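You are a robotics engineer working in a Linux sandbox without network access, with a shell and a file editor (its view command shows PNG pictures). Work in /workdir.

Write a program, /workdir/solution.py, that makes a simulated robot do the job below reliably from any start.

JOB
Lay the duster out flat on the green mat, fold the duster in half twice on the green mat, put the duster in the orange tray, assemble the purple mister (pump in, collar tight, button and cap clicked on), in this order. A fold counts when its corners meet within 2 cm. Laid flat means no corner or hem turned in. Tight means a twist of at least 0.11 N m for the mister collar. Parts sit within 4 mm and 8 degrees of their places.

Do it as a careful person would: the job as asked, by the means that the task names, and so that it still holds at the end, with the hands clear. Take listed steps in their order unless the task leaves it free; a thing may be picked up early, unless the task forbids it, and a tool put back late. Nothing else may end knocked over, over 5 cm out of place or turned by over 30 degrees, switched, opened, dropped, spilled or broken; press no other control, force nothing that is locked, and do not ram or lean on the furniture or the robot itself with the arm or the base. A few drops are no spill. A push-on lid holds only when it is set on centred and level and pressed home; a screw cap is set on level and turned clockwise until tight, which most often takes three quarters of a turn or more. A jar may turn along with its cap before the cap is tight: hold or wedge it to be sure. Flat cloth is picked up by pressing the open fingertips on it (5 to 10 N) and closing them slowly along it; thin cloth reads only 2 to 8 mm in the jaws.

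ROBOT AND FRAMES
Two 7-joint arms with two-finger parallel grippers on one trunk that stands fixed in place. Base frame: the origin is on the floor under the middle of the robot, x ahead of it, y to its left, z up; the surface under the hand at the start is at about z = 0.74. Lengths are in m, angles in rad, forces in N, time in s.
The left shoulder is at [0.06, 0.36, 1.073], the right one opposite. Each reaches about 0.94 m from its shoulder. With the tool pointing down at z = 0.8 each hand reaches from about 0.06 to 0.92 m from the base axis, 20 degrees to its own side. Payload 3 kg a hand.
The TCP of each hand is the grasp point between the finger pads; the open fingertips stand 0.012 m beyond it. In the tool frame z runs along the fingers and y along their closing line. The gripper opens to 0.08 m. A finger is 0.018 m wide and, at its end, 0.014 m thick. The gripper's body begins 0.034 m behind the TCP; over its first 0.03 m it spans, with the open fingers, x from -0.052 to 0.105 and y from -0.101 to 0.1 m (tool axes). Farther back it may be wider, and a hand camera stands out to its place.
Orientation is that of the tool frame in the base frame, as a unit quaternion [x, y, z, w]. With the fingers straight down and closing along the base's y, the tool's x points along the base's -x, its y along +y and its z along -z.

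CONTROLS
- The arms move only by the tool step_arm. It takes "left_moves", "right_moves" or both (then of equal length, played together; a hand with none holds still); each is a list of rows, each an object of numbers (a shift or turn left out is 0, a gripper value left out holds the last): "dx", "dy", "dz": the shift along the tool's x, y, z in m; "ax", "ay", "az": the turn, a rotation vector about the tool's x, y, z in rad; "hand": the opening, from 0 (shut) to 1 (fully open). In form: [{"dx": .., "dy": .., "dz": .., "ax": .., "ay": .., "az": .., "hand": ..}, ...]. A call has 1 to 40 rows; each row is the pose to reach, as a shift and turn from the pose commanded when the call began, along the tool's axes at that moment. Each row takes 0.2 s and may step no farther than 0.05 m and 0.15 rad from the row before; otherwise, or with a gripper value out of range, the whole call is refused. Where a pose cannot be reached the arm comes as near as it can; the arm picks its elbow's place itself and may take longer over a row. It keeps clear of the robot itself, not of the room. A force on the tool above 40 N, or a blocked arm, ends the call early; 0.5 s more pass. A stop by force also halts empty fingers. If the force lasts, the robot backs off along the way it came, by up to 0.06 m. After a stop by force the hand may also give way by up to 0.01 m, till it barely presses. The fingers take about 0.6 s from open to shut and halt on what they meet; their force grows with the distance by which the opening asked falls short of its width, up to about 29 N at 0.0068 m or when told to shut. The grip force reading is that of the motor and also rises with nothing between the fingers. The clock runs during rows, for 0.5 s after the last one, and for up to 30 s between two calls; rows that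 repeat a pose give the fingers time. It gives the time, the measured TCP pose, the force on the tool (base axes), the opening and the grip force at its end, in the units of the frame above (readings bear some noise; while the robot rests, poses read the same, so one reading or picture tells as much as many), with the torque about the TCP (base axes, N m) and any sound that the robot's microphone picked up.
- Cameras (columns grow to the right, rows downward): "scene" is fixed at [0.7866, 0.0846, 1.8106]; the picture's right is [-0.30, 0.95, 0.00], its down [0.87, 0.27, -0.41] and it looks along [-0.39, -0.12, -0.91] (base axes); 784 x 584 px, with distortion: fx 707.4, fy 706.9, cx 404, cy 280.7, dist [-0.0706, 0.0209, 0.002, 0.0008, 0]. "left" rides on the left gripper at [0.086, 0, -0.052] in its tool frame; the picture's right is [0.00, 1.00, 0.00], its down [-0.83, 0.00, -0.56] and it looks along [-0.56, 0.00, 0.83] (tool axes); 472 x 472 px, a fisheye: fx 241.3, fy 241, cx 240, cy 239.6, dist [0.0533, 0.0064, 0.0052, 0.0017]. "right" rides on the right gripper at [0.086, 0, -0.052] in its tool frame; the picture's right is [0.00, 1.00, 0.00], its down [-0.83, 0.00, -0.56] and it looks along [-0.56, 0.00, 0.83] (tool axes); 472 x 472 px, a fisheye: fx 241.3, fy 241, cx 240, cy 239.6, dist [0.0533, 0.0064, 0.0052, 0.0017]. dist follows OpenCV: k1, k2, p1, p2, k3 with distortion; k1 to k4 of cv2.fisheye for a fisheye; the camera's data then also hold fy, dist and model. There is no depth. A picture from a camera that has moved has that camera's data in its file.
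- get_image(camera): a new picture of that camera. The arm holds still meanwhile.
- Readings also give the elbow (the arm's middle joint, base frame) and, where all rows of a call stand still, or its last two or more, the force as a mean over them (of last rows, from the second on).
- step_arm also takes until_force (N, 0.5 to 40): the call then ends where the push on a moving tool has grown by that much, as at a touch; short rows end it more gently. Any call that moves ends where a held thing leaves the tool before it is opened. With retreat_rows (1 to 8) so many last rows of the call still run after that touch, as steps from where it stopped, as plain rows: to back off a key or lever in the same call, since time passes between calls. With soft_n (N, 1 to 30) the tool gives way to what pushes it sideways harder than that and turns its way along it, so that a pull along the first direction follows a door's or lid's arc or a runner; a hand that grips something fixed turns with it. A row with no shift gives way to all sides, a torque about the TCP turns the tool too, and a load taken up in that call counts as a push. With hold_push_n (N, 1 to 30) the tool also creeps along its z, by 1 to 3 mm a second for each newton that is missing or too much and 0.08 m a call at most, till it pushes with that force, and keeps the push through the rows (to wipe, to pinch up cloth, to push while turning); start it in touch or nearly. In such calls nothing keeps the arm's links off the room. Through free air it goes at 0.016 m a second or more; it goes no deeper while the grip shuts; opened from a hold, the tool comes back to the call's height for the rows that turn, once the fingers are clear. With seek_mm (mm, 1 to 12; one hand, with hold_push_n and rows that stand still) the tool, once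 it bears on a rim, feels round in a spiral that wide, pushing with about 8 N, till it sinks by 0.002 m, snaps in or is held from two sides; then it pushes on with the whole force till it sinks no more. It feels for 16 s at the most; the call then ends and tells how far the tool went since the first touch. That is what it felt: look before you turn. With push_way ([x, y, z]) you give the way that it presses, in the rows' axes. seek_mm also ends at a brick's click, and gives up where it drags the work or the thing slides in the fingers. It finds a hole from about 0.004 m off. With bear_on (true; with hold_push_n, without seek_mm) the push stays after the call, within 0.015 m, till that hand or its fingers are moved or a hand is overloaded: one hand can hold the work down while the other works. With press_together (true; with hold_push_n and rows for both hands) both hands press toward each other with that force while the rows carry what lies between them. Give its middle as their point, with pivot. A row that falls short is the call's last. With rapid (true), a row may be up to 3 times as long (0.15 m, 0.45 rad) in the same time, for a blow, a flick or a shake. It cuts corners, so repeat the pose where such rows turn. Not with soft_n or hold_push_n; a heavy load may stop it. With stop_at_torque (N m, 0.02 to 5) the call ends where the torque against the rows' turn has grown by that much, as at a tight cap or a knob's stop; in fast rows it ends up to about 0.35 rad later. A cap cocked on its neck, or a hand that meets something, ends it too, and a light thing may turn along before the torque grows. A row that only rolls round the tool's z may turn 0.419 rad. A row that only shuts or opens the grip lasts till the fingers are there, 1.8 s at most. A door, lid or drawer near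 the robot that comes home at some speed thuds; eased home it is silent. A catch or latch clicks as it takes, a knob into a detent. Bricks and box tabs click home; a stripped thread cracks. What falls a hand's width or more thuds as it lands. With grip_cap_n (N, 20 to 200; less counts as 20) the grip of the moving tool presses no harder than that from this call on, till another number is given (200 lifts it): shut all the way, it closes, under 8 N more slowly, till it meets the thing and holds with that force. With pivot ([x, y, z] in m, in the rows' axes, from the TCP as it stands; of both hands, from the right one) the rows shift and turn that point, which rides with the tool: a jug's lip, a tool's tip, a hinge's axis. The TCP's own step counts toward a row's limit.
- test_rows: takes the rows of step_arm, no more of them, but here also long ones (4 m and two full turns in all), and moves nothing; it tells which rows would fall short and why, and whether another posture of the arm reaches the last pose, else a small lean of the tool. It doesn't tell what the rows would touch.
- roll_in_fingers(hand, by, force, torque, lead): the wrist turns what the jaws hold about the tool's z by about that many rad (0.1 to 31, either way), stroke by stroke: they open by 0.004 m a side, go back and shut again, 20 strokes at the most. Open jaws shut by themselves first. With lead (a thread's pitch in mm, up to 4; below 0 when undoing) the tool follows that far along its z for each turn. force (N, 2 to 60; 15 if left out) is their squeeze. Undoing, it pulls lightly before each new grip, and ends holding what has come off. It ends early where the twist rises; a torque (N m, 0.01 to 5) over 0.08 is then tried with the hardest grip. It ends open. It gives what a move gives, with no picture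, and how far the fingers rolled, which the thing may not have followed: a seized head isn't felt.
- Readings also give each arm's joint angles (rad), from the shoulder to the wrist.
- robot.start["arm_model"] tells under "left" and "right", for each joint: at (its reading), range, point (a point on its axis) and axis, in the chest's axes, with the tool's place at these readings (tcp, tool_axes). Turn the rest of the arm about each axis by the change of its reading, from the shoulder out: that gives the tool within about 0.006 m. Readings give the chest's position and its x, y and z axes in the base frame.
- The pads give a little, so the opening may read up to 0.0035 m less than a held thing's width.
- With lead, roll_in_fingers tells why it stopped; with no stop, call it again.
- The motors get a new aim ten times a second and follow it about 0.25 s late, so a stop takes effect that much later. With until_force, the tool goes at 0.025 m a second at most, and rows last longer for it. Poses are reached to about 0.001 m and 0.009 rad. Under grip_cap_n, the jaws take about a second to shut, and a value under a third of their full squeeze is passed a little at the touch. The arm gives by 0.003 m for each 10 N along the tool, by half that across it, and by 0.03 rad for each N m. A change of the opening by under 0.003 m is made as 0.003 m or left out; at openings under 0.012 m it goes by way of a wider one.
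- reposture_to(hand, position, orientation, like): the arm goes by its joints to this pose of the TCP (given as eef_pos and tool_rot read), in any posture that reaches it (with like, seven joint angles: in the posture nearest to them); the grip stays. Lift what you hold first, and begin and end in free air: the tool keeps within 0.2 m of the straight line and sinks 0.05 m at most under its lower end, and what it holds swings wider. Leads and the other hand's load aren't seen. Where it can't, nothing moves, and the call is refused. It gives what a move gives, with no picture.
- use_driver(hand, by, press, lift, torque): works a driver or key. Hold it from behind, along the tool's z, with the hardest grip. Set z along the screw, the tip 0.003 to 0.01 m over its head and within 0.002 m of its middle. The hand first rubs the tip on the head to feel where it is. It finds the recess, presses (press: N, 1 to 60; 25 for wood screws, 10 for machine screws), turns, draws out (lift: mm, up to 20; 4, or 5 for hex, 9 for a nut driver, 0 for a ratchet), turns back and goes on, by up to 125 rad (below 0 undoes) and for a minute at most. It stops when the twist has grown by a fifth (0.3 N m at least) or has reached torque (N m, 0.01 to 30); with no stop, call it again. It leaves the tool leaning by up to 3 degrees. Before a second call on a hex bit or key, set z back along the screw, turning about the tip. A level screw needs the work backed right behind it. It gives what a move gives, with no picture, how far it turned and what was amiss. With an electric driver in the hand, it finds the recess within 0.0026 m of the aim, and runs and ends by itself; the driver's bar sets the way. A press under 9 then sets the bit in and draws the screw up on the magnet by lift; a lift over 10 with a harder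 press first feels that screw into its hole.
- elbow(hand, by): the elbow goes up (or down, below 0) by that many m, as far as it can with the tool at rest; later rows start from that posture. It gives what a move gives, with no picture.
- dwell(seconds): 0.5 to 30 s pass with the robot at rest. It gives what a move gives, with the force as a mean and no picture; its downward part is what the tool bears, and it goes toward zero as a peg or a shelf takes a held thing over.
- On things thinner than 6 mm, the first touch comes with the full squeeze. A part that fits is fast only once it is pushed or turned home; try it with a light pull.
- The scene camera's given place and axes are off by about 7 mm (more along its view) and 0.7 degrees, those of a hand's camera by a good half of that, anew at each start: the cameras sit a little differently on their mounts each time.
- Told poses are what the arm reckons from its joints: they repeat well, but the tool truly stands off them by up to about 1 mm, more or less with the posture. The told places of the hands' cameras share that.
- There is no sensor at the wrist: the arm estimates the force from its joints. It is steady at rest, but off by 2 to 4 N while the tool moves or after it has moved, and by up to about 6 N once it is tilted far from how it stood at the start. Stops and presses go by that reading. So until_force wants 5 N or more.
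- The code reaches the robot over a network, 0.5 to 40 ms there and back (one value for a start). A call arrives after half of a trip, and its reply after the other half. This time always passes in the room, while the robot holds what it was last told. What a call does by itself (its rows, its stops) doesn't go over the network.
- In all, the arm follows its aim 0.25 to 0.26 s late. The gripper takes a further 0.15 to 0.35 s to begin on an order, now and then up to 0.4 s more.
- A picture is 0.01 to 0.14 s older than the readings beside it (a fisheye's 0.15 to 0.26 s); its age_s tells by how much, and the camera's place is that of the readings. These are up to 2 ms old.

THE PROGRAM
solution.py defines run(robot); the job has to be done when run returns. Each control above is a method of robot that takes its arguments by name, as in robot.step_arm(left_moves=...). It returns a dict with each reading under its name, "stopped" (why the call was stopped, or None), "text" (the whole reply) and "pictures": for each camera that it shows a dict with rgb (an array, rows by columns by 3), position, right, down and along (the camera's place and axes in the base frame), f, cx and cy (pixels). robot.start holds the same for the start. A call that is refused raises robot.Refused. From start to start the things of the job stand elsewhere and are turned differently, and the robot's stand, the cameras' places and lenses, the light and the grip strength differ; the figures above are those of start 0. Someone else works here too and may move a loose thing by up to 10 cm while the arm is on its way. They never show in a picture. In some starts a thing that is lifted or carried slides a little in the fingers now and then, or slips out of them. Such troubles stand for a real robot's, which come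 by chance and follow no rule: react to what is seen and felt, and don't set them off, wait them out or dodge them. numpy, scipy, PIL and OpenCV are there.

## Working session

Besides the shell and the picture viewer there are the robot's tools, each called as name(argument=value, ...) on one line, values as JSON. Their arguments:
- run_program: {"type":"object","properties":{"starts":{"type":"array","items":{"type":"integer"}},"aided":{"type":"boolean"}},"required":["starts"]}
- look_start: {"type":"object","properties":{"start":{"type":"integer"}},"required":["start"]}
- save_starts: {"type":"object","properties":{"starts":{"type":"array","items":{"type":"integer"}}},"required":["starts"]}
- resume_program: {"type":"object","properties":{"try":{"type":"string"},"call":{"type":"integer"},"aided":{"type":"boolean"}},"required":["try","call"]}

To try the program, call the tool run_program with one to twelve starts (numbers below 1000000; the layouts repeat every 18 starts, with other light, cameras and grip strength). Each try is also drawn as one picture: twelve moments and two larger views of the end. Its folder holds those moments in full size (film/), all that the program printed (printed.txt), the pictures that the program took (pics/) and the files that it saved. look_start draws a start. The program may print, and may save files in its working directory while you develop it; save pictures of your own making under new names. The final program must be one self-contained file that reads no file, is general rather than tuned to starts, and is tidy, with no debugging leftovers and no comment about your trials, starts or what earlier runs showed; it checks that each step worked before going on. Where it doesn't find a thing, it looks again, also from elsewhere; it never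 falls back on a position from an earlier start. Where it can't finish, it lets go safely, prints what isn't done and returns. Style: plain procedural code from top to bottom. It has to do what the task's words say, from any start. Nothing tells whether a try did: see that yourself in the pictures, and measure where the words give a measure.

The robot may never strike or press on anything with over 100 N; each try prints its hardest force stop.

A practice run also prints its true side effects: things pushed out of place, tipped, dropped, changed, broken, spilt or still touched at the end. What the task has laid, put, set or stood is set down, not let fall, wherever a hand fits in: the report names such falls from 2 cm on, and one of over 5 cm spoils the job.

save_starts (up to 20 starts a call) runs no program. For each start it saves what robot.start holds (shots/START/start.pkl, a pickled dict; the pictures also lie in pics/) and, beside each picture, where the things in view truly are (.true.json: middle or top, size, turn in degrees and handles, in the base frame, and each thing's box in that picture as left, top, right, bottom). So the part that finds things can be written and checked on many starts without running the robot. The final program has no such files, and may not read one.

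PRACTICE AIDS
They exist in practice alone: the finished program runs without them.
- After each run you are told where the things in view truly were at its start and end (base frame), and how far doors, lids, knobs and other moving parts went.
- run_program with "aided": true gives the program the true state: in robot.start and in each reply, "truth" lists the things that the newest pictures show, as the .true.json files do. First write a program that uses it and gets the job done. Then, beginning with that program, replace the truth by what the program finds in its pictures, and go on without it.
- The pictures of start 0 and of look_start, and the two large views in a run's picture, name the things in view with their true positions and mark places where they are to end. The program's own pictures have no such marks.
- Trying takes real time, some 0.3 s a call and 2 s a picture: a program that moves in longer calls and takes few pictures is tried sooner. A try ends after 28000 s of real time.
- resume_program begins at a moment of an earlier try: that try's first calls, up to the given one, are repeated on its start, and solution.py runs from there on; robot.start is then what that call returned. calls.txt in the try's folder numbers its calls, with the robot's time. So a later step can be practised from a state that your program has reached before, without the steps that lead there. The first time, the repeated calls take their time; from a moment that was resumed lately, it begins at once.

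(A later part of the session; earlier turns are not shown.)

```bash
cd /workdir && cat src/20_camera.py src/30_mat.py src/60_mister_see.py
```

```text
# ---------------------------------------------------------------- cameras

def picture(camera):
    shot = dict(order("get_image", camera=camera)["pictures"][camera], camera=camera)
    if camera in HANDS:
        shot["opening"] = opening(camera)
        shot["holding"] = now[camera + "_finger_force"] > 8
        shot["tool"] = tool(camera)
    keep_picture(shot)  #dev
    return shot


def viewpoint(shot, mount=None):
    """The camera's place and its axes (as rows), with the measured error of its mount taken out."""
    if mount is None:
        mount = now.get("mount", {}).get(shot["camera"], np.zeros(6))
    u, _, v = np.linalg.svd(np.array([shot["right"], shot["down"], shot["along"]], float))
    return shot["position"] + mount[:3] @ u @ v, turned(mount[3:]) @ u @ v


def fisheye_angle(angle, k):
    square = angle * angle
    return angle * (1 + square * (k[0] + square * (k[1] + square * (k[2] + square * k[3]))))


def project(shot, points, mount=None):
    place, rows = viewpoint(shot, mount)
    local = (np.asarray(points, float) - place) @ rows.T
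    radius = np.hypot(local[..., 0], local[..., 1]) + 1e-12
    scale = fisheye_angle(np.arctan2(radius, local[..., 2]), shot["dist"]) / radius
    return np.stack([shot["f"] * scale * local[..., 0] + shot["cx"], shot["fy"] * scale * local[..., 1] + shot["cy"]], -1)


def rays(shot, pixels, mount=None):
    flat = (np.asarray(pixels, float) - [shot["cx"], shot["cy"]]) / [shot["f"], shot["fy"]]
    radius = np.linalg.norm(flat, axis=-1) + 1e-12
    table = np.linspace(0.0, 1.6, 400)
    angle = np.interp(radius, fisheye_angle(table, shot["dist"]), table)
    local = np.concatenate([flat * (np.sin(angle) / radius)[..., None], np.cos(angle)[..., None]], -1)
    return local @ viewpoint(shot, mount)[1]


def on_level(shot, pixels, z, mount=None):
    place, way = viewpoint(shot, mount)[0], rays(shot, pixels, mount)
    return place + way * ((z - place[2]) / np.minimum(way[..., 2], -1e-3))[..., None]


def in_sight(shot, pixels):
    """Which pixels lie inside the lens's circle and are not covered by the hand's own body or fingers."""
    x, y = (pixels[..., 0] - shot["cx"]), (pixels[..., 1] - shot["cy"])
    size = shot["rgb"].shape
    inside = (np.abs(pixels - [size[1] / 2, size[0] / 2]) < np.array([size[1], size[0]]) / 2 - 3).all(-1)
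    x, y = x / shot["f"], y / shot["fy"]
    gap = 8.6 * shot["opening"] / 2
    finger = (y > 0.21) & (np.abs(x) > gap + (0.1 if shot.get("holding") else -0.06)) & (np.abs(x) < gap + 0.22 + 0.85 * (y - 0.21))
    return inside & (np.hypot(x, y) < 1.12) & (y < 0.62 - 0.16 * x * x) & ~finger


def sample(image, pixels):
    flat = np.asarray(pixels, np.float32).reshape(-1, pixels.shape[-2], 2)
    values = cv2.remap(image, flat[..., 0], flat[..., 1], cv2.INTER_LINEAR, borderMode=cv2.BORDER_REPLICATE)
    return values.reshape(pixels.shape[:-1] + image.shape[2:])


def top_view(shot, centre, half, z, cell=0.001):
    """The picture laid out on a level: rows run along x and columns along y."""
    line = np.arange(-half + cell / 2, half, cell)
    x, y = np.meshgrid(centre[0] + line, centre[1] + line, indexing="ij")
    pixels = project(shot, np.stack([x, y, np.full_like(x, z)], -1))
    return {"rgb": sample(shot["rgb"].astype(np.float32), pixels), "seen": in_sight(shot, pixels),
            "origin": np.array([x[0, 0], y[0, 0]]), "cell": cell}


def to_world(view, cells):
    """From (column, row) of a top view to (x, y)."""
    return view["origin"] + np.asarray(cells, float)[..., ::-1] * view["cell"]


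def to_cells(view, points):
    return ((np.asarray(points, float)[..., :2] - view["origin"]) / view["cell"])[..., ::-1]


def tints(rgb, blur=1.0):
    """Redness and blueness against green, and brightness, all as logarithms."""
    logs = np.log(cv2.GaussianBlur(rgb.astype(np.float32), (0, 0), blur) + 4.0)
    return logs[..., 0] - logs[..., 1], logs[..., 2] - logs[..., 1], logs.mean(-1)


def disc(radius):
    return cv2.getStructuringElement(cv2.MORPH_ELLIPSE, (2 * radius + 1, 2 * radius + 1))


def opened(mask, radius):
    return cv2.morphologyEx(mask.astype(np.uint8), cv2.MORPH_OPEN, disc(radius)) > 0


def closed(mask, radius):
    return cv2.morphologyEx(mask.astype(np.uint8), cv2.MORPH_CLOSE, disc(radius)) > 0


def grown(mask, radius):
    return cv2.dilate(mask.astype(np.uint8), disc(radius)) > 0


def patches(mask, least=1):
    """The connected parts of a mask, the largest first."""
    count, labels, stats, _ = cv2.connectedComponentsWithStats(mask.astype(np.uint8))
    ranked = sorted(range(1, count), key=lambda i: -stats[i, cv2.CC_STAT_AREA])
    return [labels == i for i in ranked[:12] if stats[i, cv2.CC_STAT_AREA] >= least]


def outline(mask):
    found = cv2.findContours(mask.astype(np.uint8), cv2.RETR_EXTERNAL, cv2.CHAIN_APPROX_NONE)[0]
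    return max(found, key=len)[:, 0].astype(np.float32)


def view_pose(hand, xy, height, yaw=0.0, pitch=0.35, ahead=0.0):
    """The pose that puts the hand's camera at this height, over xy or so far short of it."""
    q = pose(np.asarray(xy)[:2] - ahead * heading(yaw), height, yaw, pitch)
    return leaned_to_reach(hand, shifted(q, -axes(q) @ [0.086, 0.0, -0.052]))


def look_from(hand, q):
    travel({hand: q}, widths={hand: FULL_OPEN}, rest=1)
    return picture(hand)


# ---------------------------------------------------------------- the mat, and the cameras' mounts
# The mat is [x, y, yaw, half its side].

MAT_TOP = TABLE + 0.003
MAT_HALF = 0.195


def rough_mat(shots):
    green = None
    for shot in shots:
        view = top_view(shot, [0.6, 0.1], 0.6, MAT_TOP, 0.004)
        red, blue, _ = tints(view["rgb"])
        mask = opened((red < -0.35) & (blue < 0.02) & (blue > red) & view["seen"], 2)
        green = mask if green is None else green | mask
    for patch in patches(green, 2000):
        box = to_world(view, cv2.boxPoints(cv2.minAreaRect(outline(patch))))
        sides = np.linalg.norm(box - np.roll(box, 1, 0), axis=1)
        if np.abs(sides - 2 * MAT_HALF).max() < 0.05:
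            return np.r_[box.mean(0), wrap(4 * bearing(box[1] - box[0])) / 4, MAT_HALF]
    return None


def mat_edge_pixels(shot, mat, mount, reach):
    """Where green gives way to the table in the picture: a list of pixels for each side of the mat."""
    found = []
    steps = np.linspace(-reach, reach, int(4 * reach) + 1)
    image = shot["rgb"].astype(np.float32)
    for side in range(4):
        out = heading(mat[2] + side * np.pi / 2)
        line = mat[:2] + mat[3] * out + np.outer(np.linspace(-0.17, 0.17, 50), [-out[1], out[0]])
        middle, beyond, beside = (project(shot, np.c_[line + by, np.full(len(line), MAT_TOP)], mount)
                                  for by in (0.0, 0.002 * out, 0.002 * np.array([-out[1], out[0]])))
        along = (beside - middle) / np.linalg.norm(beside - middle, axis=1, keepdims=True)
        across = along[:, ::-1] * [1, -1]
        across *= np.sign((across * (beyond - middle)).sum(1))[:, None]
        probes = middle[:, None] + steps[None, :, None] * across[:, None]
        colours = sum(sample(image, probes + k * along[:, None]) for k in (-1.5, 0.0, 1.5)) / 3
        inner, outer = colours[:, :3].mean(1) + 4, colours[:, -3:].mean(1) + 4
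        share = ((colours + 4 - inner[:, None]) * (outer - inner)[:, None]).sum(2) / (((outer - inner) ** 2).sum(1)[:, None] + 1)
        good = in_sight(shot, probes).all(1) & (inner[:, 0] < 0.75 * inner[:, 1]) & (outer[:, 0] > 1.5 * inner[:, 0])
        good &= (np.abs(np.log(outer[:, 0] / outer[:, 1])) < 0.2) & (np.abs(np.diff(share > 0.5, axis=1)).sum(1) == 1)
        pixels = []
        for i in np.flatnonzero(good):
            k = int(np.argmax(share[i] > 0.5))
            pixels.append(middle[i] + across[i] * np.interp(0.5, share[i, k - 1:k + 1], steps[k - 1:k + 1]) if k else middle[i])
        found.append(np.reshape(pixels, (-1, 2)))
    return found


def fit_mat_and_mounts(shots, mat):
    """The mat's edges, seen from several poses, tell where it lies and how each camera truly sits on its hand."""
    def mount_of(values, shot):
        return values[4:10] if shot["camera"] == "left" else values[10:16]

    def misses(values):
        parts = [values[4:] / np.tile([0.004] * 3 + [0.007] * 3, 2), [(values[3] - MAT_HALF) / 0.001]]
        for shot, sides in zip(shots, edges):
            for side, pixels in enumerate(sides):
                if len(pixels):
                    out = heading(values[2] + side * np.pi / 2)
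                    outside = (shot["position"][:2] - mat[:2]) @ out > MAT_HALF
                    points = on_level(shot, pixels, TABLE if outside else MAT_TOP, mount_of(values, shot))
                    sight = points - shot["position"]
                    slant = np.hypot(sight[:, :2] @ out, sight[:, 2]) / np.abs(sight[:, 2])
                    parts.append(((points[:, :2] - values[:2]) @ out - values[3]) / (0.003 * slant * np.linalg.norm(sight, axis=1)))
        return np.concatenate(parts)

    values = np.r_[mat, np.zeros(12)]
    for reach in (18, 8, 4):
        edges = [mat_edge_pixels(shot, values[:4], mount_of(values, shot), reach) for shot in shots]
        fit = least_squares(misses, values, loss="soft_l1", x_scale=0.005, max_nfev=12)
        values = fit.x
    log("mat", values[:4].round(4), "mounts", values[4:10].round(4), values[10:].round(4), "points", [sum(map(len, e)) for e in edges], "rms", np.sqrt(np.mean(fit.fun ** 2)).round(2))  #dev
    now["mat"] = values[:4]
    now["mount"] = {"left": values[4:10], "right": values[10:]}


def measure_table_colour(shots):
    """Each camera has its own colour cast: note how it shows the table beside the mat."""
    found = {hand: [] for hand in HANDS}
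    for shot in shots:
        pixels = np.stack(np.meshgrid(*map(np.arange, shot["rgb"].shape[1::-1])), -1)
        places = on_level(shot, pixels, TABLE)
        found[shot["camera"]].append(np.stack(tints(shot["rgb"], 0.7), -1)[on_mat(places, -0.018) & ~on_mat(places, -0.005) & in_sight(shot, pixels)])
    now["cream"] = {hand: np.median(np.concatenate(found[hand]), 0) for hand in HANDS}


def find_mat(start):
    shots = [dict(start["pictures"][hand], camera=hand, opening=opening(hand)) for hand in HANDS]
    for spot in ([0.55, 0.12], [0.65, 0.25], [0.5, -0.05], None):
        mat = rough_mat(shots)
        if mat is not None or spot is None:
            break
        travel({"right": parking("right")})
        shots = [look_from("left", view_pose("left", spot, 1.2))]
    if mat is None:
        return False
    now["mat"] = mat
    shots = []
    for hand, other in (("right", "left"), ("left", "right")):
        travel({other: parking(other)})
        near = mat[:2] + ([-0.08, -0.08] if hand == "right" else [-0.03, 0.0])
        for height, yaw, pitch in ((0.99, 2.6, 0.45), (1.12, 1.4, 0.1), (0.95, 0.7, 0.6), (1.15, 0.0, 0.3)):
            shots.append(look_from(hand, view_pose(hand, near, height, -SIDE[hand] * yaw, pitch)))
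    fit_mat_and_mounts(shots, mat)
    measure_table_colour(shots)
    return True



# ---------------------------------------------------------------- seeing the mister
# A part is [x, y, z, ux, uy, uz]: the middle of its head and the way along its axis, away from its open end.
# Its shape is a list of convex solids, each a list of rings (radius, height over that middle).

SHAPE = {"bottle": [[(0.026, -0.107), (0.026, -0.041), (0.024, -0.033), (0.0185, -0.024), (0.0125, -0.018)], [(0.012, -0.02), (0.012, 0.0)]],
         "pump": [[(0.0055, -0.034), (0.0055, -0.008)], [(0.012, -0.008), (0.012, -0.006)], [(0.0065, -0.006), (0.0065, 0.007)],
                  [(0.0025, 0.007), (0.0025, 0.017)], [(0.002, -0.121), (0.002, -0.034)]],
         "collar": [[(0.016, -0.0095), (0.016, 0.009)], [(0.0108, 0.009), (0.0108, 0.0155)]],
         "button": [[(0.008, -0.0085), (0.008, 0.0085)]],
         "cap": [[(0.0145, -0.0175), (0.0145, 0.0175)]]}
SHAPE["pump head"] = SHAPE["pump"][:-1]
SHAPE["collar on"] = SHAPE["collar"]
SHAPE["hole"] = [[(0.007, 0.0155)]]
BOARD_TOP, BOTTLE_TOP, PUMP_IN_HOLDER = 0.748, 0.873, 0.869


def ramp(values, low, high):
    return np.clip((values - low) / (high - low), 0.0, 1.0)


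def likeness(shot):
    """For each kind of thing, how much each pixel has its colour. The table's cream is the reference."""
    if "likeness" not in shot:
        red, blue, light = np.stack(tints(shot["rgb"], 0.7)) - now["cream"][shot["camera"]][:, None, None]
        cream = (np.abs(blue - red) < 0.06) & (np.abs(red) < 0.05) & (light > -0.45)
        light -= np.median(light[cream]) if cream.sum() > 3000 else 0.0
        cool, brightest = blue - red, light + np.maximum(np.maximum(red, blue), 0.0) - (red + blue) / 3
        pale = ramp(red, -0.42, -0.27) * ramp(blue, 0.55, 0.4) * ramp(light, -1.25, -0.95)
        shot["likeness"] = {"bottle": ramp(blue, 0.15, 0.6) * ramp(red, 0.0, 0.15), "button": ramp(cool, -0.5, -1.0) * ramp(red, 0.25, 0.42) * ramp(blue, -0.1, -0.3),
                            "pump": pale * ramp(cool, 0.02, 0.13), "cap": pale * ramp(cool, 0.04, 0.22), "collar": ramp(brightest, -0.45, -1.1),
                            "hole": ramp(light, -1.45, -2.3),
                            "table": (cool > -0.14) & (cool < 0.09) & (np.abs(red) < 0.1) & (light > -1.3),
                            "wood": (np.abs(cool + 0.45) < 0.22) & (np.abs(red - 0.22) < 0.11) & (light < -0.1),
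                            "mat": (red < -0.3) & (cool > 0.2), "tray": closed(red > 0.3, 9), "light": light}
    return shot["likeness"]


def solid_points(solid, part):
    side = unit(np.cross(part[3:], [0.6, 0.5, 0.4] if abs(part[3:] @ [0.6, 0.5, 0.4]) < 0.8 else UP))
    circle = heading(np.linspace(0.0, 2 * np.pi, 28, endpoint=False)).T @ [side, np.cross(part[3:], side)]
    return np.concatenate([part[:3] + radius * circle + height * part[3:] for radius, height in solid])


def part_points(kind, part):
    return np.concatenate([solid_points(solid, part) for solid in SHAPE[kind]])


def silhouette(shot, kind, part):
    """Points of the part that lie on its outline in the picture, and the outline's normals there."""
    hulls = []
    for solid in SHAPE[kind]:
        points = solid_points(solid, part)
        pixels = project(shot, points)
        corners = cv2.convexHull(pixels.astype(np.float32), returnPoints=False)[:, 0]
        hulls.append((points[np.r_[corners, corners[0]]], pixels[np.r_[corners, corners[0]]]))
    found = []
    for points, pixels in hulls:
        run = np.r_[0.0, np.cumsum(np.linalg.norm(np.diff(pixels, axis=0), axis=1))]
        stops = np.linspace(0.0, run[-1], int(np.clip(run[-1] / 2.5, 8, 60)), endpoint=False)
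        edge = np.diff(pixels, axis=0)[np.searchsorted(run, stops, "right") - 1]
        marks = np.stack([np.interp(stops, run, points[:, k]) for k in range(3)], 1)
        rows = np.c_[marks, edge[:, ::-1] * [1, -1] / (np.linalg.norm(edge, axis=1, keepdims=True) + 1e-9)]
        found += [row for row, pixel in zip(rows, project(shot, marks).tolist())
                  if all(other is pixels or cv2.pointPolygonTest(other.astype(np.float32), pixel, True) < -1.0 for _, other in hulls)]
    found = np.reshape(found, (-1, 5))
    return found[:, :3], found[:, 3:]


def edges_near(shot, kind, part, reach, by_colour=True):
    """For each point of the outline that is in sight: the point, its normal, the pixel where the part's colour ends
    (or else where there is any edge), and how sharply."""
    points, normals = silhouette(shot, kind, part)
    pixels = project(shot, points)
    seen = in_sight(shot, pixels)
    if seen.sum() < 4:
        return points[:0], normals[:0], pixels[:0], np.zeros(0)
    points, normals, pixels = points[seen], normals[seen], pixels[seen]
    steps = np.arange(-reach - 1.25, reach + 1.26, 0.25)
    image = likeness(shot)[kind.split()[0]] if by_colour else cv2.GaussianBlur(shot["rgb"].astype(np.float32), (0, 0), 0.6)
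    profile = sample(image.astype(np.float32), pixels[:, None] + steps[None, :, None] * normals[:, None])
    fall, steps = profile[:, :-10] - profile[:, 10:], steps[5:-5]
    if not by_colour:
        fall = np.linalg.norm(fall, axis=-1) / (profile.mean((1, 2))[:, None] + 30)
    best = np.argmax(fall - 0.15 * np.abs(steps) / reach, 1)
    peak = fall[np.arange(len(best)), best]
    weights = np.maximum(fall - 0.6 * peak[:, None], 1e-6) * (np.abs(steps - steps[best][:, None]) < 1.6)
    return points, normals, pixels + ((weights @ steps) / weights.sum(1))[:, None] * normals, np.maximum(peak, 0.0)


def fit_part(shots, kind, guess, leeway=(0.02, 0.02, 0.005, 0.5), reaches=(6, 4, 2.5, 1.5), fine=()):
    """Fit the shape's outline to the pictures. Leeway is how far x, y, z and the axis may differ from the guess.
    Edges are sought within so many pixels, by the part's colour and then, in the fine rounds, by any contrast.
    Returns the part and the share of its outline that the pictures bear out."""
    def misses(change):
        shift, spin = change[:3], turned(change[3:6])
        parts = [(part[:3] + shift - guess[:3]) / leeway[:3], (spin @ part[3:] - guess[3:]) / leeway[3], [change[3:6] @ part[3:] / 0.01, change[6] / 0.1]]
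        for (shot, _), (points, normals, pixels, sharpness) in zip(outlines, edges):
            moved = project(shot, part[:3] + shift + (points - part[:3]) @ spin.T)
            parts.append((((pixels - moved) * normals).sum(1) - change[6]) * ramp(sharpness, 0.15, 0.6) / 0.6)
        return np.concatenate(parts)

    part = guess
    outlines = [(shot, kind) for shot in shots]
    outlines += [(shot, "hole") for shot in shots if kind == "collar" and unit(viewpoint(shot)[0] - guess[:3]) @ guess[3:] > 0.35]
    for i, reach in enumerate(reaches + fine):
        edges = [edges_near(shot, name, part, reach, i < len(reaches)) for shot, name in outlines]
        change = least_squares(misses, np.zeros(7), loss="cauchy", x_scale=[0.001] * 3 + [0.05] * 3 + [0.5], max_nfev=6).x
        part = np.r_[part[:3] + change[:3], turned(change[3:6]) @ part[3:]]
    proof = [ramp(edges_near(shot, name, part, 0.75, bool(reaches))[3], 0.1, 0.6) for shot, name in outlines]
    return part, float(sum(map(np.sum, proof)) / max(sum(map(len, proof[:len(shots)])), 20))


def table_mask(shots, places):
    """Which of these places are on the table."""
    votes = sum(sample((likeness(shot)["table"] | likeness(shot)["mat"]).astype(np.uint8), pixels) * in_sight(shot, pixels)
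                for shot in shots for pixels in [project(shot, np.dstack([places, np.full(places.shape[:2], TABLE)]))])
    rim = outline(patches(closed(opened(votes >= min(2, len(shots)), 2), 4))[0])
    return cv2.fillConvexPoly(np.zeros(places.shape[:2], np.uint8), cv2.convexHull(rim.astype(np.int32)), 1) > 0


def likely_spots(shots, kind, centre, z):
    """Where the pictures agree on a spot of the part's colour and size on this level; the likeliest first."""
    line = np.arange(-0.32, 0.32, 0.003)
    places = np.stack(np.meshgrid(centre[0] + line, centre[1] + line, indexing="ij"), -1)
    total, count = 0.0, 0.0
    for shot in shots:
        pixels = project(shot, np.dstack([places, np.full(places.shape[:2], z)]))
        seen = in_sight(shot, pixels)
        total, count = total + seen * sample(likeness(shot)[kind.split()[0]].astype(np.float32), pixels), count + seen
    size = max(ring[0] for solid in SHAPE[kind] for ring in solid) / 0.003
    mean = total / np.maximum(count, min(2, len(shots)))
    response = ndimage.gaussian_filter(mean, 0.55 * size) - ndimage.gaussian_filter(mean, 1.6 * size)
    response *= grown(table_mask(shots, places), 1)
    peaks = np.argwhere((response == ndimage.maximum_filter(response, int(3 * size))) & (response > 0.12))
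    return [np.r_[places[i, j], z] for i, j in sorted(peaks, key=lambda cell: -response[tuple(cell)])[:4]]


def hollowness(shots, kind, part, end):
    """How much darker the middle of this end (1: the closed one, -1: the open one) is than its rim, and how squarely it is seen."""
    (radius, height), total, weight = SHAPE[kind][0][-1], 0.0, 0.0
    for shot in shots:
        sight = viewpoint(shot)[0] - part[:3]
        rim, middle = (project(shot, solid_points([(share * radius, end * height)], part)) for share in (0.86, 0.25))
        facing = end * unit(sight) @ part[3:]
        if facing > 0.15 and in_sight(shot, middle).all():
            light = likeness(shot)["light"].astype(np.float32)
            share = (facing / np.linalg.norm(sight)) ** 2
            total, weight = total + share * (np.median(sample(light, rim)) - sample(light, middle).mean()), weight + share
    return total / (weight + 1e-9), weight


def right_way_round(shots, kind, part):
    if kind not in ("button", "cap"):
        return part
    (top, top_weight), (bottom, bottom_weight) = (hollowness(shots, kind, part, end) for end in (1, -1))
    log("HOLLOW", kind, np.round([top, top_weight, bottom, bottom_weight], 2))  #dev
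    return part * [1, 1, 1, -1, -1, -1] if (top - 0.15) * top_weight > (bottom - 0.15) * bottom_weight else part


def find_part(shots, kind, centre):
    """The best fit among the likely spots and the ways that the part can stand or lie; None if the pictures don't bear it out."""
    lying = [np.r_[heading(angle), 0.0] for angle in np.arange(0.0, np.pi if kind in ("button", "cap") else 2 * np.pi, np.pi / 4)]
    if kind == "bottle":
        guesses = [np.r_[spot[:2], BOTTLE_TOP, UP] for spot in likely_spots(shots, kind, centre, 0.83)[:1]]
    elif kind == "pump head":
        guesses = [np.r_[spot, UP] for spot in likely_spots(shots, kind, centre, PUMP_IN_HOLDER - 0.003)]
    else:
        level = TABLE + 0.003 + SHAPE[kind][0][0][0]
        guesses = [np.r_[spot, way] for spot in likely_spots(shots, kind, centre, level) for way in [UP] + lying]
    rough = sorted((fit_part(shots, kind, guess, reaches=(7, 4, 2)) for guess in guesses), key=lambda fit: -fit[1])
    fits = [fit_part(shots, kind, part, reaches=(3, 2, 1.5)) for part, _ in rough[:3]]
    part, share = max(fits, key=lambda fit: fit[1], default=(None, 0.0))
    log("FOUND", kind, None if part is None else part.round(4), [round(f[1], 2) for f in fits], [round(f[1], 2) for f in rough[:8]])  #dev
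    return right_way_round(shots, kind, part) if share > 0.45 else None


def survey(centre):
    """Pictures of the board and what lies round it, from five sides."""
    shots = []
    for offset, yaw in (((-0.12, 0.09), -0.65), ((-0.03, -0.01), 0.0), ((-0.1, -0.11), 0.8), ((0.09, -0.13), 2.2), ((0.12, 0.03), 3.3)):
        q = view_pose("right", centre + offset, 0.99, yaw, -0.1 if abs(offset[0]) > 0.05 else 0.4)
        while stretch("right", q) < 0.27:
            q = shifted(q, [0.01, 0.005])
        travel({"right": q}, q[2], {"right": FULL_OPEN}, rest=1)
        shots.append(picture("right"))
    return shots


def off_tray(points):
    """How far outside the tray's rim these points lie."""
    middle, turn = now["tray"]
    return np.maximum(*(np.abs((points[..., :2] - middle) @ heading(turn + side)) for side in (0.0, np.pi / 2))) - TRAY_SIDE / 2


def map_surroundings(shots, centre):
    """The height of the floor, of the known things, and of all else: what no picture can look through onto table, mat or board."""
    line = np.arange(-0.33, 0.33, 0.002)
    places = np.stack(np.meshgrid(centre[0] + line, centre[1] + line, indexing="ij"), -1)
    ground = {"origin": places[0, 0], "cell": 0.002}

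    def seen_as(name, shot, z):
        pixels = project(shot, np.dstack([places, np.full(places.shape[:2], z)]))
        return (sample(shot[name].astype(np.uint8), pixels) > 0) & in_sight(shot, pixels)

    shots = [dict(shot, **likeness(shot)) for shot in shots]
    from_bottle, from_holder = (np.linalg.norm(places - now["bottle"][:2] - by, axis=-1) for by in (0.0, now.get("holder", 0.0)))
    table, board = table_mask(shots, places), np.zeros(places.shape[:2], np.uint8)
    wood = opened((sum(seen_as("wood", shot, BOARD_TOP) for shot in shots) >= 2) | (from_bottle < 0.042), 5)
    cv2.fillConvexPoly(board, np.round(cv2.boxPoints(cv2.minAreaRect(outline(patches(wood)[0])))).astype(np.int32), 1)
    for shot in shots:
        pixels = np.stack(np.meshgrid(*map(np.arange, shot["rgb"].shape[1::-1])), -1)
        cells = to_cells(ground, on_level(shot, pixels, TABLE + 0.004))
        beyond, wooden = (sample(mask.astype(np.uint8), cells) > 0 for mask in (grown(~table, 2), grown(board, 3)))
        in_tray = off_tray(on_level(shot, pixels, TRAY_RIM - 0.01)) < 0.012
        shot["bare"] = opened(closed(shot["table"] | shot["mat"] | beyond | (shot["wood"] & wooden) | (shot["tray"] & in_tray), 1), 6)
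    other = np.zeros(board.shape)
    for z in np.arange(0.7545, 0.795, 0.004):
        other[sum(seen_as("bare", shot, z) for shot in shots) == 0] = z
    known = np.select([from_bottle < 0.018, from_bottle < 0.028, from_holder < 0.015, off_tray(places) < -0.01, off_tray(places) < 0.0, from_bottle < 0.035],
                      [0.91, 0.85, 0.834, TRAY_RIM - 0.01, TRAY_RIM, 0.768])
    floor = np.select([board > 0, on_mat(places)], [BOARD_TOP, MAT_TOP], TABLE)
    return dict(ground, floor=floor, known=known, other=ndimage.grey_opening(other * (off_tray(places) > 0.004), 3))
```

```bash
cd /workdir && cat src/70_mister_move.py; cat dev/devhead.py dev/mh.py
```

```text
# ---------------------------------------------------------------- assembling the mister

# Each part's width, the stretch of its axis by which it is held, and how low along it the fingers may reach.
HOLD = {"pump": (0.013, -0.005, 0.007, -0.004), "collar": (0.032, -0.0085, 0.008, -0.012),
        "button": (0.016, -0.0075, 0.0075, -0.0115), "cap": (0.029, -0.016, 0.016, -0.016)}
SEAT = {"pump": 0.881, "collar": 0.8745, "button": 0.8985, "cap": 0.895}
PLAY = 0.012                    # how much wider than a part the jaws open
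OVER_ALL = 0.935                # nothing on the board reaches this height


def into_hand(q, part):
    return np.r_[(part[:3] - q[:3]) @ axes(q), part[3:] @ axes(q)]


def out_of_hand(q, held):
    return np.r_[q[:3] + axes(q) @ held[:3], axes(q) @ held[3:]]


def upright_pitch(held):
    """The hand's pitch at which what it holds stands upright."""
    return float(np.arctan2(held[3], -held[5]))


def under(ground, name, points):
    cells = np.clip(np.round((points[..., :2] - ground["origin"]) / ground["cell"]).astype(int), 0, len(ground["floor"]) - 1)
    return ground[name][cells[..., 0], cells[..., 1]]


def come_to_rest(shots, ground, kind, part):
    """Refit a part that stands or lies flat, with its posture and height taken as known."""
    ways = [np.sign(part[5]) * UP, unit(part[3:] * [1, 1, 0])]
    way = max(ways, key=lambda way: way @ part[3:])
    points = part_points(kind, np.r_[part[:3], way])
    drop = (points[:, 2] - under(ground, "floor", np.array([part[:3]]))).min()
    if kind.startswith("pump") or way @ part[3:] < np.cos(0.22) or abs(drop) > 0.0045:
        return part
    part = fit_part(shots, kind, np.r_[part[:3] - drop * UP, way], (0.004, 0.004, 0.0003, 0.01 if abs(way[2]) else 0.05), (2, 1.5))[0]
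    return np.r_[part[:3], way if abs(way[2]) else unit(part[3:] * [1, 1, 0])]


def footprint(ground, kind, part):
    mask = np.zeros(ground["floor"].shape, np.uint8)
    for solid in SHAPE[kind]:
        cv2.fillConvexPoly(mask, cv2.convexHull(np.round(to_cells(ground, solid_points(solid, part))).astype(np.int32)), 1)
    return mask > 0


def room_around(ground, parts, wanted):
    """For each cell of the space over the table, the distance to the nearest thing other than the wanted part."""
    top, known = ground["other"].copy(), ground["known"].copy()
    for kind, part in parts.items():
        own = footprint(ground, kind, part)
        top[grown(own, 3) | (grown(own, 7) & (top < 0.786))] = 0.0
        if kind != wanted:
            known[own] = np.maximum(known[own], part_points(kind, part)[:, 2].max())
    for blob in patches(top > 0.0, 40):
        if (top[blob] > 0.79).sum() < 300:
            top[grown(blob, 3)] = top.max()
    levels = TABLE + ground["cell"] * np.arange(92)
    room = np.stack([cv2.distanceTransform((np.maximum(top, known) < level).astype(np.uint8), cv2.DIST_L2, 5) for level in levels], -1)
    level_with = room.copy()
    for cells in range(1, 8):
        room[..., cells:] = np.minimum(room[..., cells:], np.hypot(level_with[..., :-cells], cells))
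    return (np.minimum(room, 8) - 0.5) * ground["cell"]


def clearance(ground, room, places, body, fingers):
    """How far the hand keeps from the things around with its TCP at these places; below zero where it would touch the floor."""
    found = np.ones(len(places))
    for points, margin in ((fingers[::5], 0.002), (body[::9], 0.006), (fingers, 0.002), (body[body[:, 2] < 0.13], 0.006)):
        points = places[found > 0, None] + points
        cells = np.round((points - np.r_[ground["origin"], TABLE]) / ground["cell"]).astype(int)
        distance = room[tuple(np.moveaxis(np.clip(cells, 0, np.array(room.shape) - 1), -1, 0))]
        found[found > 0] = np.minimum(found[found > 0], np.where(points[..., 2] < under(ground, "floor", points) + margin, -1.0, distance).min(-1))
    return found


def lying_pitch(held):
    """The pitch, of those possible near the table, that brings the held part nearest to lying on its side."""
    return min(np.arange(-0.42, 0.81, 0.02), key=lambda pitch: abs(np.cos(upright_pitch(held) - pitch)))


def can_lay_down(held):
    return abs(held[4]) < 0.05 and abs(np.cos(upright_pitch(held) - lying_pitch(held))) < 0.45


def pad_contact(kind, offsets, axis, beyond=0.0):
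    """How much of the part's axis lies between the pads, with its middle at these places in the hand."""
    stations = np.linspace(*HOLD[kind][1:3], 25)
    line = offsets[..., None, :] + stations[:, None] * axis
    return ((np.abs(line[..., 0]) < 0.0088) & (line[..., 2] > -0.006) & (line[..., 2] < TIP + beyond)).mean(-1) * np.ptp(stations)


def ready_to_set(kind, offsets, axis):
    """Whether the part can go on the bottle as it is held: well in the pads, the right way up, and with the fingers off its seat."""
    reach = min(0.0, TIP * axis[2]) - 0.0095 * abs(axis[0]) - offsets @ axis
    fit = (reach > HOLD[kind][3]) & (pad_contact(kind, offsets, axis, -0.001) > 0.006) & (np.abs(offsets[..., 1]) < 0.002)
    return fit & (abs(axis[1]) < 0.05) & (axis[2] < 0.08)


def held_width(kind, held):
    return np.ptp(part_points(kind, held)[:, 1]) if abs(held[4]) > 0.05 else HOLD[kind][0]


def jaws_for(kind, held):
    return held_width(kind, held) + PLAY + 2 * abs(held[1])


def grasp_axes(kind, part):
    """The tool's axes for the ways to take a part: by its sides or, where it lies, also askew or by its ends."""
    up = part[3:]
    side = unit(np.cross(up, UP)) if abs(up[2]) < 0.9999 else np.array([0.0, 1.0, 0.0])
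    closings = [turned(up * turn) @ side for turn in np.arange(0.0, 2 * np.pi, np.pi / 24)]
    closings += [turned(UP * np.pi / 12 * i) @ side for i in range(24) if i % 12 and kind != "pump" and abs(up[2]) < 0.5]
    for closing in closings:
        for tilt in np.arange(-0.8, 0.81, 0.1) if abs(closing[2]) < 0.47 else ():
            along = turned(closing * tilt) @ unit(closing * closing[2] - UP)
            yield np.c_[np.cross(closing, along), closing, along]


def plan_grasp(ground, room, kind, part):
    """The hand and the pose to take a part best: clear of all else, well in the pads and, if that can be, ready to be set on the bottle.
    In a tight spot the hand may stand off to one side, so that one finger sweeps the part to the other."""
    plain = np.array([[x, 0.0, z] for x in np.arange(-0.01, 0.011, 0.002) for z in np.arange(-0.003, 0.02, 0.0015)])
    ways, best = [], (-9.0, None, None)
    for matrix in grasp_axes(kind, part):
        axis = part[3:] @ matrix
        held = np.r_[0.0, 0.0, 0.0, axis]
        merits = ramp(pad_contact(kind, plain, axis), 0.0, 0.012) - 40 * np.linalg.norm(np.cross(plain - [0.0, 0.0, 0.004], axis), axis=1)
        merits -= 0.3 * np.arccos(-matrix[2, 2]) + abs(np.sin(2 * np.arcsin(np.clip(axis[1], -1, 1)))) - (part[5] < -0.5 and can_lay_down(held))
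        merits[pad_contact(kind, plain, axis, 0.0) < 0.004] -= 1.0
        merits[pad_contact(kind, plain, axis, 0.0035) < 0.005] = -99.0
        ready = ready_to_set(kind, plain, axis) * (2.2 - 0.6 * abs(upright_pitch(held)))
        for hand in HANDS:
            q = pose_of(hand, part[:3], matrix)
            for aside in np.linspace(-0.5, 0.5, 5) * (FULL_OPEN - jaws_for(kind, held)) if can_reach(hand, q) else ():
                cost = 0.05 * abs(q[3] - middle_yaw(hand, q)) + (hand == "left") + (0.5 + 20 * abs(aside) if aside else -ready)
                ways.append((merits - cost, hand, q, matrix, np.r_[0.0, aside, 0.0, axis]))
    for merits, hand, q, matrix, held in sorted(ways, key=lambda way: -way[0].max()):
        tried = merits + 4.0 > best[0]
        if tried.any():
            places = part[:3] - (plain[tried] + held[:3]) @ matrix.T
            widths = np.linspace(jaws_for(kind, held * [0, 0, 0, 1, 1, 1]), jaws_for(kind, held), 3 if held[1] else 1)
            fingers = np.concatenate([finger_points(np.zeros(6), width) for width in widths]) @ DOWN
            clear = clearance(ground, room, places, BODY @ matrix.T, fingers @ matrix.T)
            fitness = merits[tried] + np.interp(clear, [0.0, 0.0009, 0.005, 0.012], [-99.0, 0.6, 3.0, 4.0])
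            q = np.r_[places[np.argmax(fitness)], q[3:]]
            if fitness.max() > best[0] and all(posture(hand, np.r_[q[:2], z, q[3:]]) is not None for z in (q[2], 0.95)):
                best = (fitness.max(), hand, q)
                note = ("PLAN", kind, hand, q.round(3), "fit", round(best[0], 2), "clear", round(float(clear[np.argmax(fitness)]), 4), "held", into_hand(q, part).round(4), "ready", ready_to_set(kind, into_hand(q, part)[:3], held[3:]))  #dev
    log(*(note if best[1] else ("PLAN", kind, None)))  #dev
    return best[1:]


def settle(hand, q):
    """Correct the hand's pose till it reads as asked."""
    for _ in range(3):
        gap = tool(hand) - q
        if np.linalg.norm(gap[:3]) > 0.0005 or np.linalg.norm(gap[4:]) > 0.008:
            creep(hand, q, rest=1)


def make_way_for(hand):
    if hand == "left":
        travel({"right": pose([0.25, -0.72], 1.15, 0.0)}, 1.1)
    else:
        travel({"left": parking("left")})


def safe_height(kind, q, held):
    """The TCP's height at which the hand and what it holds are over everything."""
    points = np.concatenate([body_points(q), finger_points(q, 0.04), part_points(kind, out_of_hand(q, held))])
    return q[2] + OVER_ALL - points[:, 2].min()


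def grips(hand, kind, held):
    return HOLD[kind][0] - 0.004 - 0.007 * abs(held[4]) < opening(hand) < held_width(kind, held) + 0.003


def release(hand, kind, held):
    set_jaws({hand: max(opening(hand), held_width(kind, held) + PLAY)})
    creep(hand, shifted(tool(hand), [0, 0, 0.06]))


def hidden(ground, shot, part):
    """Whether something known stands between the camera and the part."""
    line = part[:3] + np.linspace(0.05, 1.0, 60)[:, None] * (viewpoint(shot)[0] - part[:3])
    return (under(ground, "known", line) > line[:, 2]).any()


def pick_up(shots, ground, parts, kind):
    """Take the part, with a last look from close by. Returns the hand and where the part is in it, or None for both."""
    part = parts[kind]
    name = "pump head" if kind == "pump" and part[2] > 0.8 else kind
    room = room_around(ground, parts, kind)
    for _ in range(3):
        hand, q = plan_grasp(ground, room, kind, part)
        if hand is None:
            return None, None
        held = into_hand(q, part)
        make_way_for(hand)
        set_jaws({hand: jaws_for(kind, held)})
        if travel({hand: shifted(q, [0, 0, 0.045])}, safe_height(kind, q, np.r_[0, 0, 0, 0, 0, 1]) + 0.04, step=0.045, rest=2):
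            return None, None
        shots = shots + [picture(hand)]
        seen, share = fit_part(shots[-1:], name, part, (0.003, 0.003, 0.0004, 0.03), (7, 4, 2, 1.5))
        log("CLOSE", kind, "p%d" % now["npic"], ((seen - part)[:3] * 1000).round(1), round(share, 2), error_of(kind, seen), error_of(kind, part), hidden(ground, shots[-1], part))  #dev
        if hidden(ground, shots[-1], part):
            break
        if share < 0.35:
            return None, None
        part = right_way_round(shots, kind, np.r_[seen[:2], part[2:]])
        if part[3:] @ seen[3:] > 0:
            break
    q[:3] = part[:3] - axes(q) @ held[:3]
    if not creep(hand, shifted(q, [0, 0, 0.03]), shifted(q, [0, 0, 0.003]), until_force=8):
        settle(hand, q)
        held[[0, 2]] = into_hand(tool(hand), part)[[0, 2]]
        set_jaws({hand: 0.0}, grip_cap_n=20)
        if grips(hand, kind, held):
            check_held(hand, kind, held, "GRIPPED")  #dev
            return hand, held
    release(hand, kind, held)
    return None, None


def carry(hand, kind, held, goal):
    """Over everything to the goal. Tells whether the part is still in the hand there."""
    here = tool(hand)
    turning = np.linalg.norm((goal - here)[4:]) > 0.3
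    height = max(safe_height(kind, here, held), safe_height(kind, goal, held)) + (0.07 if turning else 0.01)
    stop = creep(hand, raised(hand, here, height), step=0.04) or travel({hand: goal}, height, step=0.04, turn=0.14, rest=1)
    return not stop and grips(hand, kind, held)


def holding_pose(hand, held, place, pitch, yaws):
    """The pose that holds the part's middle at this place, with the yaw that the arm takes most easily."""
    poses = []
    for yaw in yaws:
        q = pose([0.0, 0.0], 0.0, yaw, pitch)
        q = unwound(hand, shifted(q, place - axes(q) @ held[:3]))
        joints = [posture(hand, shifted(q, [0, 0, up])) for up in (0.0, 0.12)] if can_reach(hand, q) else [None]
        if all(one is not None for one in joints):
            low, high = np.array(now["arm_model"][hand]["range"]).T
            poses.append((min(np.minimum(joints[0] - low, high - joints[0]).min(), 0.6) - 0.05 * abs(q[3] - tool(hand)[3]), q))
    return max(poses, key=lambda one: one[0])[1] if poses else None


def open_place():
    if "stage" in now: return now["stage"]  #dev
    return at_mat(np.clip(0.55 - now["mat"][0], -0.1, 0.1), -0.07)


def put_on_mat(hand, kind, held):
    """Set the part down in the open, on its side if it was upside down."""
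    held = held * [1, 0, 1, 1, 1, 1]
    pitch = float(np.arcsin(axes(tool(hand))[2, 0]))
    if out_of_hand(tool(hand), held)[5] < -0.5 and can_lay_down(held):
        pitch = lying_pitch(held)
    q = holding_pose(hand, held, np.r_[open_place(), 0.8], pitch, (0.0, np.pi))
    if q is not None:
        carry(hand, kind, held, q)
    q = tool(hand)
    creep(hand, shifted(q, [0, 0, MAT_TOP - 0.001 - part_points(kind, out_of_hand(q, held))[:, 2].min()]), until_force=5)
    release(hand, kind, held)


def push(hand, force, seek=None, rows=6):
    """Press straight down where the hand is. Tells whether something clicked."""
    options = {"seek_mm": seek} if seek else {}
    order("step_arm", **{hand + "_moves": [{}] * rows}, hold_push_n=force, push_way=(-UP @ axes(tool(hand))).tolist(), **options)
    return "click" in now["text"]


def set_on(hand, kind, held):
    """Bring the part over the bottle, aim by a last look, and lower it to its seat. Tells whether it got there."""
    above = 0.135 if kind == "pump" else 0.05
    q = holding_pose(hand, held, np.r_[now["bottle"][:2], SEAT[kind]], upright_pitch(held), np.arange(0.0, 2 * np.pi, np.pi / 8))
    if q is None or not carry(hand, kind, held, shifted(q, [0, 0, above])):
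        return False
    check_held(hand, kind, held, "HOVER")  #dev
    shot = picture(hand)
    bottle, share = fit_part([shot], "bottle", now["bottle"], (0.002, 0.002, 0.0003, 0.003), (8, 4, 2, 1.5))
    log("AIM", "p%d" % now["npic"], q.round(3), ((bottle - now["bottle"])[:3] * 1000).round(1), round(share, 2), error_of("bottle", bottle))  #dev
    q = shifted(q, (bottle - now["bottle"])[:2])
    rim = {"pump": 0.125, "collar": 0.038, "button": 0.014, "cap": 0.036}[kind]
    creep(hand, shifted(q, [0, 0, rim]))
    settle(hand, shifted(q, [0, 0, rim]))
    check_held(hand, kind, held, "RIM")  #dev
    creep(hand, shifted(q, [0, 0, -0.004]), until_force=5)
    log("DOWN", kind, ((tool(hand) - q)[:3] * 1000).round(1))  #dev
    check_held(hand, kind, held, "DOWN")  #dev
    if tool(hand)[2] > q[2] + 0.002:
        push(hand, 10, 4)
        log("SOUGHT", kind, ((tool(hand) - q)[:3] * 1000).round(1), now["text"][-200:].replace("\n", " "))  #dev
        check_held(hand, kind, held, "SET")  #dev
    return tool(hand)[2] < q[2] + 0.004


def tighten():
    """Screw the collar down. The hand presses the bottle into its socket, which then holds it against more than the twist that is asked for."""
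    q = unwound("right", pose(now["bottle"][:2], 0.883, 0.0))
    q[3] = middle_yaw("right", q) + 2.3
    twists = []
    for stroke in range(6):
        q[2] = max(0.8775, 0.883 - 0.0022 * stroke)
        if travel({"right": q}, 0.95 if not stroke else 0.8, {"right": 0.05}, rest=1) if not stroke else move("right", q, rest=1):
            return False
        settle("right", q)
        set_jaws({"right": 0.0}, grip_cap_n=200)
        readings = []
        for _ in range(6):
            order("step_arm", right_moves=[{"az": 0.26 * (i + 1)} for i in range(3)], hold_push_n=8 if stroke < 2 else 24, bear_on=True)
            readings.append(now["right_torque"][2])
        twists.append(np.mean(readings))
        log("STROKE", stroke, np.round(readings, 2), round(twists[-1], 3), tool("right")[:3].round(4))  #dev
        set_jaws({"right": 0.05})
        if stroke >= 3 and twists[-1] - np.mean(twists[:2]) > 0.13:
            break
    lift(["right"], 0.07)
    return twists[-1] - np.mean(twists[:2]) > 0.13
import time, pickle, os, sys
def log(*a):
    with open('log.txt', 'a') as f: print(*a, file=f)
def truth(name):
    d = [x for x in now.get('truth', []) if x['name'] == name]
    return d[0] if d else None
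def log_call(control, arguments, reply, started):
    now['calls'] = now.get('calls', 0) + 1
    with open('moves.pkl', 'ab') as f: pickle.dump((control, arguments, {k: v for k, v in reply.items() if k.startswith(('left_', 'right_', 'time', 'stopped'))}), f)
    if control == 'get_image':
        log(f"#{now['calls']} image {arguments['camera']} -> p{now.get('npic', 0) + 1:03d}"); return
    hs = [h for h in HANDS if h + '_moves' in arguments or arguments.get('hand') == h]
    opts = {k: v for k, v in arguments.items() if not k.endswith('_moves') and k != 'rapid'}
    n = max([len(v) for k, v in arguments.items() if k.endswith('_moves')] + [0])
    s = f"#{now['calls']} t={now['time']:.1f} ({time.time() - started:.0f}s) {control if control != 'step_arm' else ''} n{n} {opts or ''}"
    for h in hs:
        s += f" {h[0].upper()} {np.round(tool(h)[:3], 4).tolist()} {np.round(tool(h)[3:], 2).tolist()} F{now[h + '_force']} w{opening(h)} J{np.round(now[h + '_joint angles'], 1).tolist()}"
    extra = [l for l in reply['text'].split('\n') if not l.startswith(('time', 'left_', 'right_', 'chest', 'left joints', 'right joints', 'truth'))]
    log(s, ('| ' + ' '.join(extra)[:260]) if extra else '')
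def keep_picture(shot):
    now['npic'] = now.get('npic', 0) + 1
    pickle.dump(dict(shot, truth=now.get('truth'), mat=now.get('mat'), mount=now.get('mount'), cream=now.get('cream'), call=now['calls']), open(f"p{now['npic']:03d}.pkl", 'wb'))
def begin(robot):
    now.clear(); now.update({k: v for k, v in robot.start.items() if k != 'pictures'}, robot=robot)
def start_number():
    return int(os.getcwd().split('start')[-1])
def restore(run, n):
    p = pickle.load(open(f'/workdir/runs/{run}/p{n:03d}.pkl', 'rb')); now['mat'] = p['mat']; now['mount'] = p['mount']
    get_cream(run, p)
def get_cream(run, p):
    if p.get('cream'): now['cream'] = p['cream']; return
    if now.get('cream_of') == run.split('_')[1]: return
    import glob
    for r in [run] + [os.path.basename(d) for d in sorted(glob.glob('/workdir/runs/*_' + run.split('_')[1]))[::-1]]:
        if not os.path.exists(f'/workdir/runs/{r}/p008.pkl'): continue
        ps = [pickle.load(open(f'/workdir/runs/{r}/p{n:03d}.pkl', 'rb')) for n in range(1, 9)]
        if ps[0].get('mount') is None and [q['camera'][0] for q in ps] == list('rrrrllll'):
            measure_table_colour(ps); now['cream_of'] = run.split('_')[1]; return
NAME={'bottle':'mister bottle','pump':'mister pump','collar':'mister collar','button':'spray button','cap':'mister cap'}
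OFF={'bottle':0.0625,'pump':0.052,'collar':-0.003,'button':0,'cap':0}
def error_of(kind,part):
    kind=kind.split()[0]; t=truth(NAME[kind])
    return None if t is None else ((part[:3]-OFF[kind]*part[3:]-t['centre'])*1000).round(1)
def check_held(hand,kind,held,tag):
    if not now.get('truth'): return
    shot=picture(hand); t=truth(NAME[kind]); b=truth('mister bottle'); p=truth('mister pump')
    part=out_of_hand(tool(hand),held); e=error_of(kind,part)
    seen,share=fit_part([shot],kind,part,(0.003,0.003,0.003,0.1),(6,3,2,1.5))
    log(tag,kind,'p%d'%now['npic'],'call',now['calls'],'err(tool)',None if e is None else (e@axes(tool(hand))).round(1),'seen',((into_hand(tool(hand),seen)-held)*[1000,1000,1000,57,57,57]).round(1),round(share,2),'true',t and (t['centre'],t['tilt']),'bottle',b and b['centre'][:2],'pump',p and p['centre'])
```

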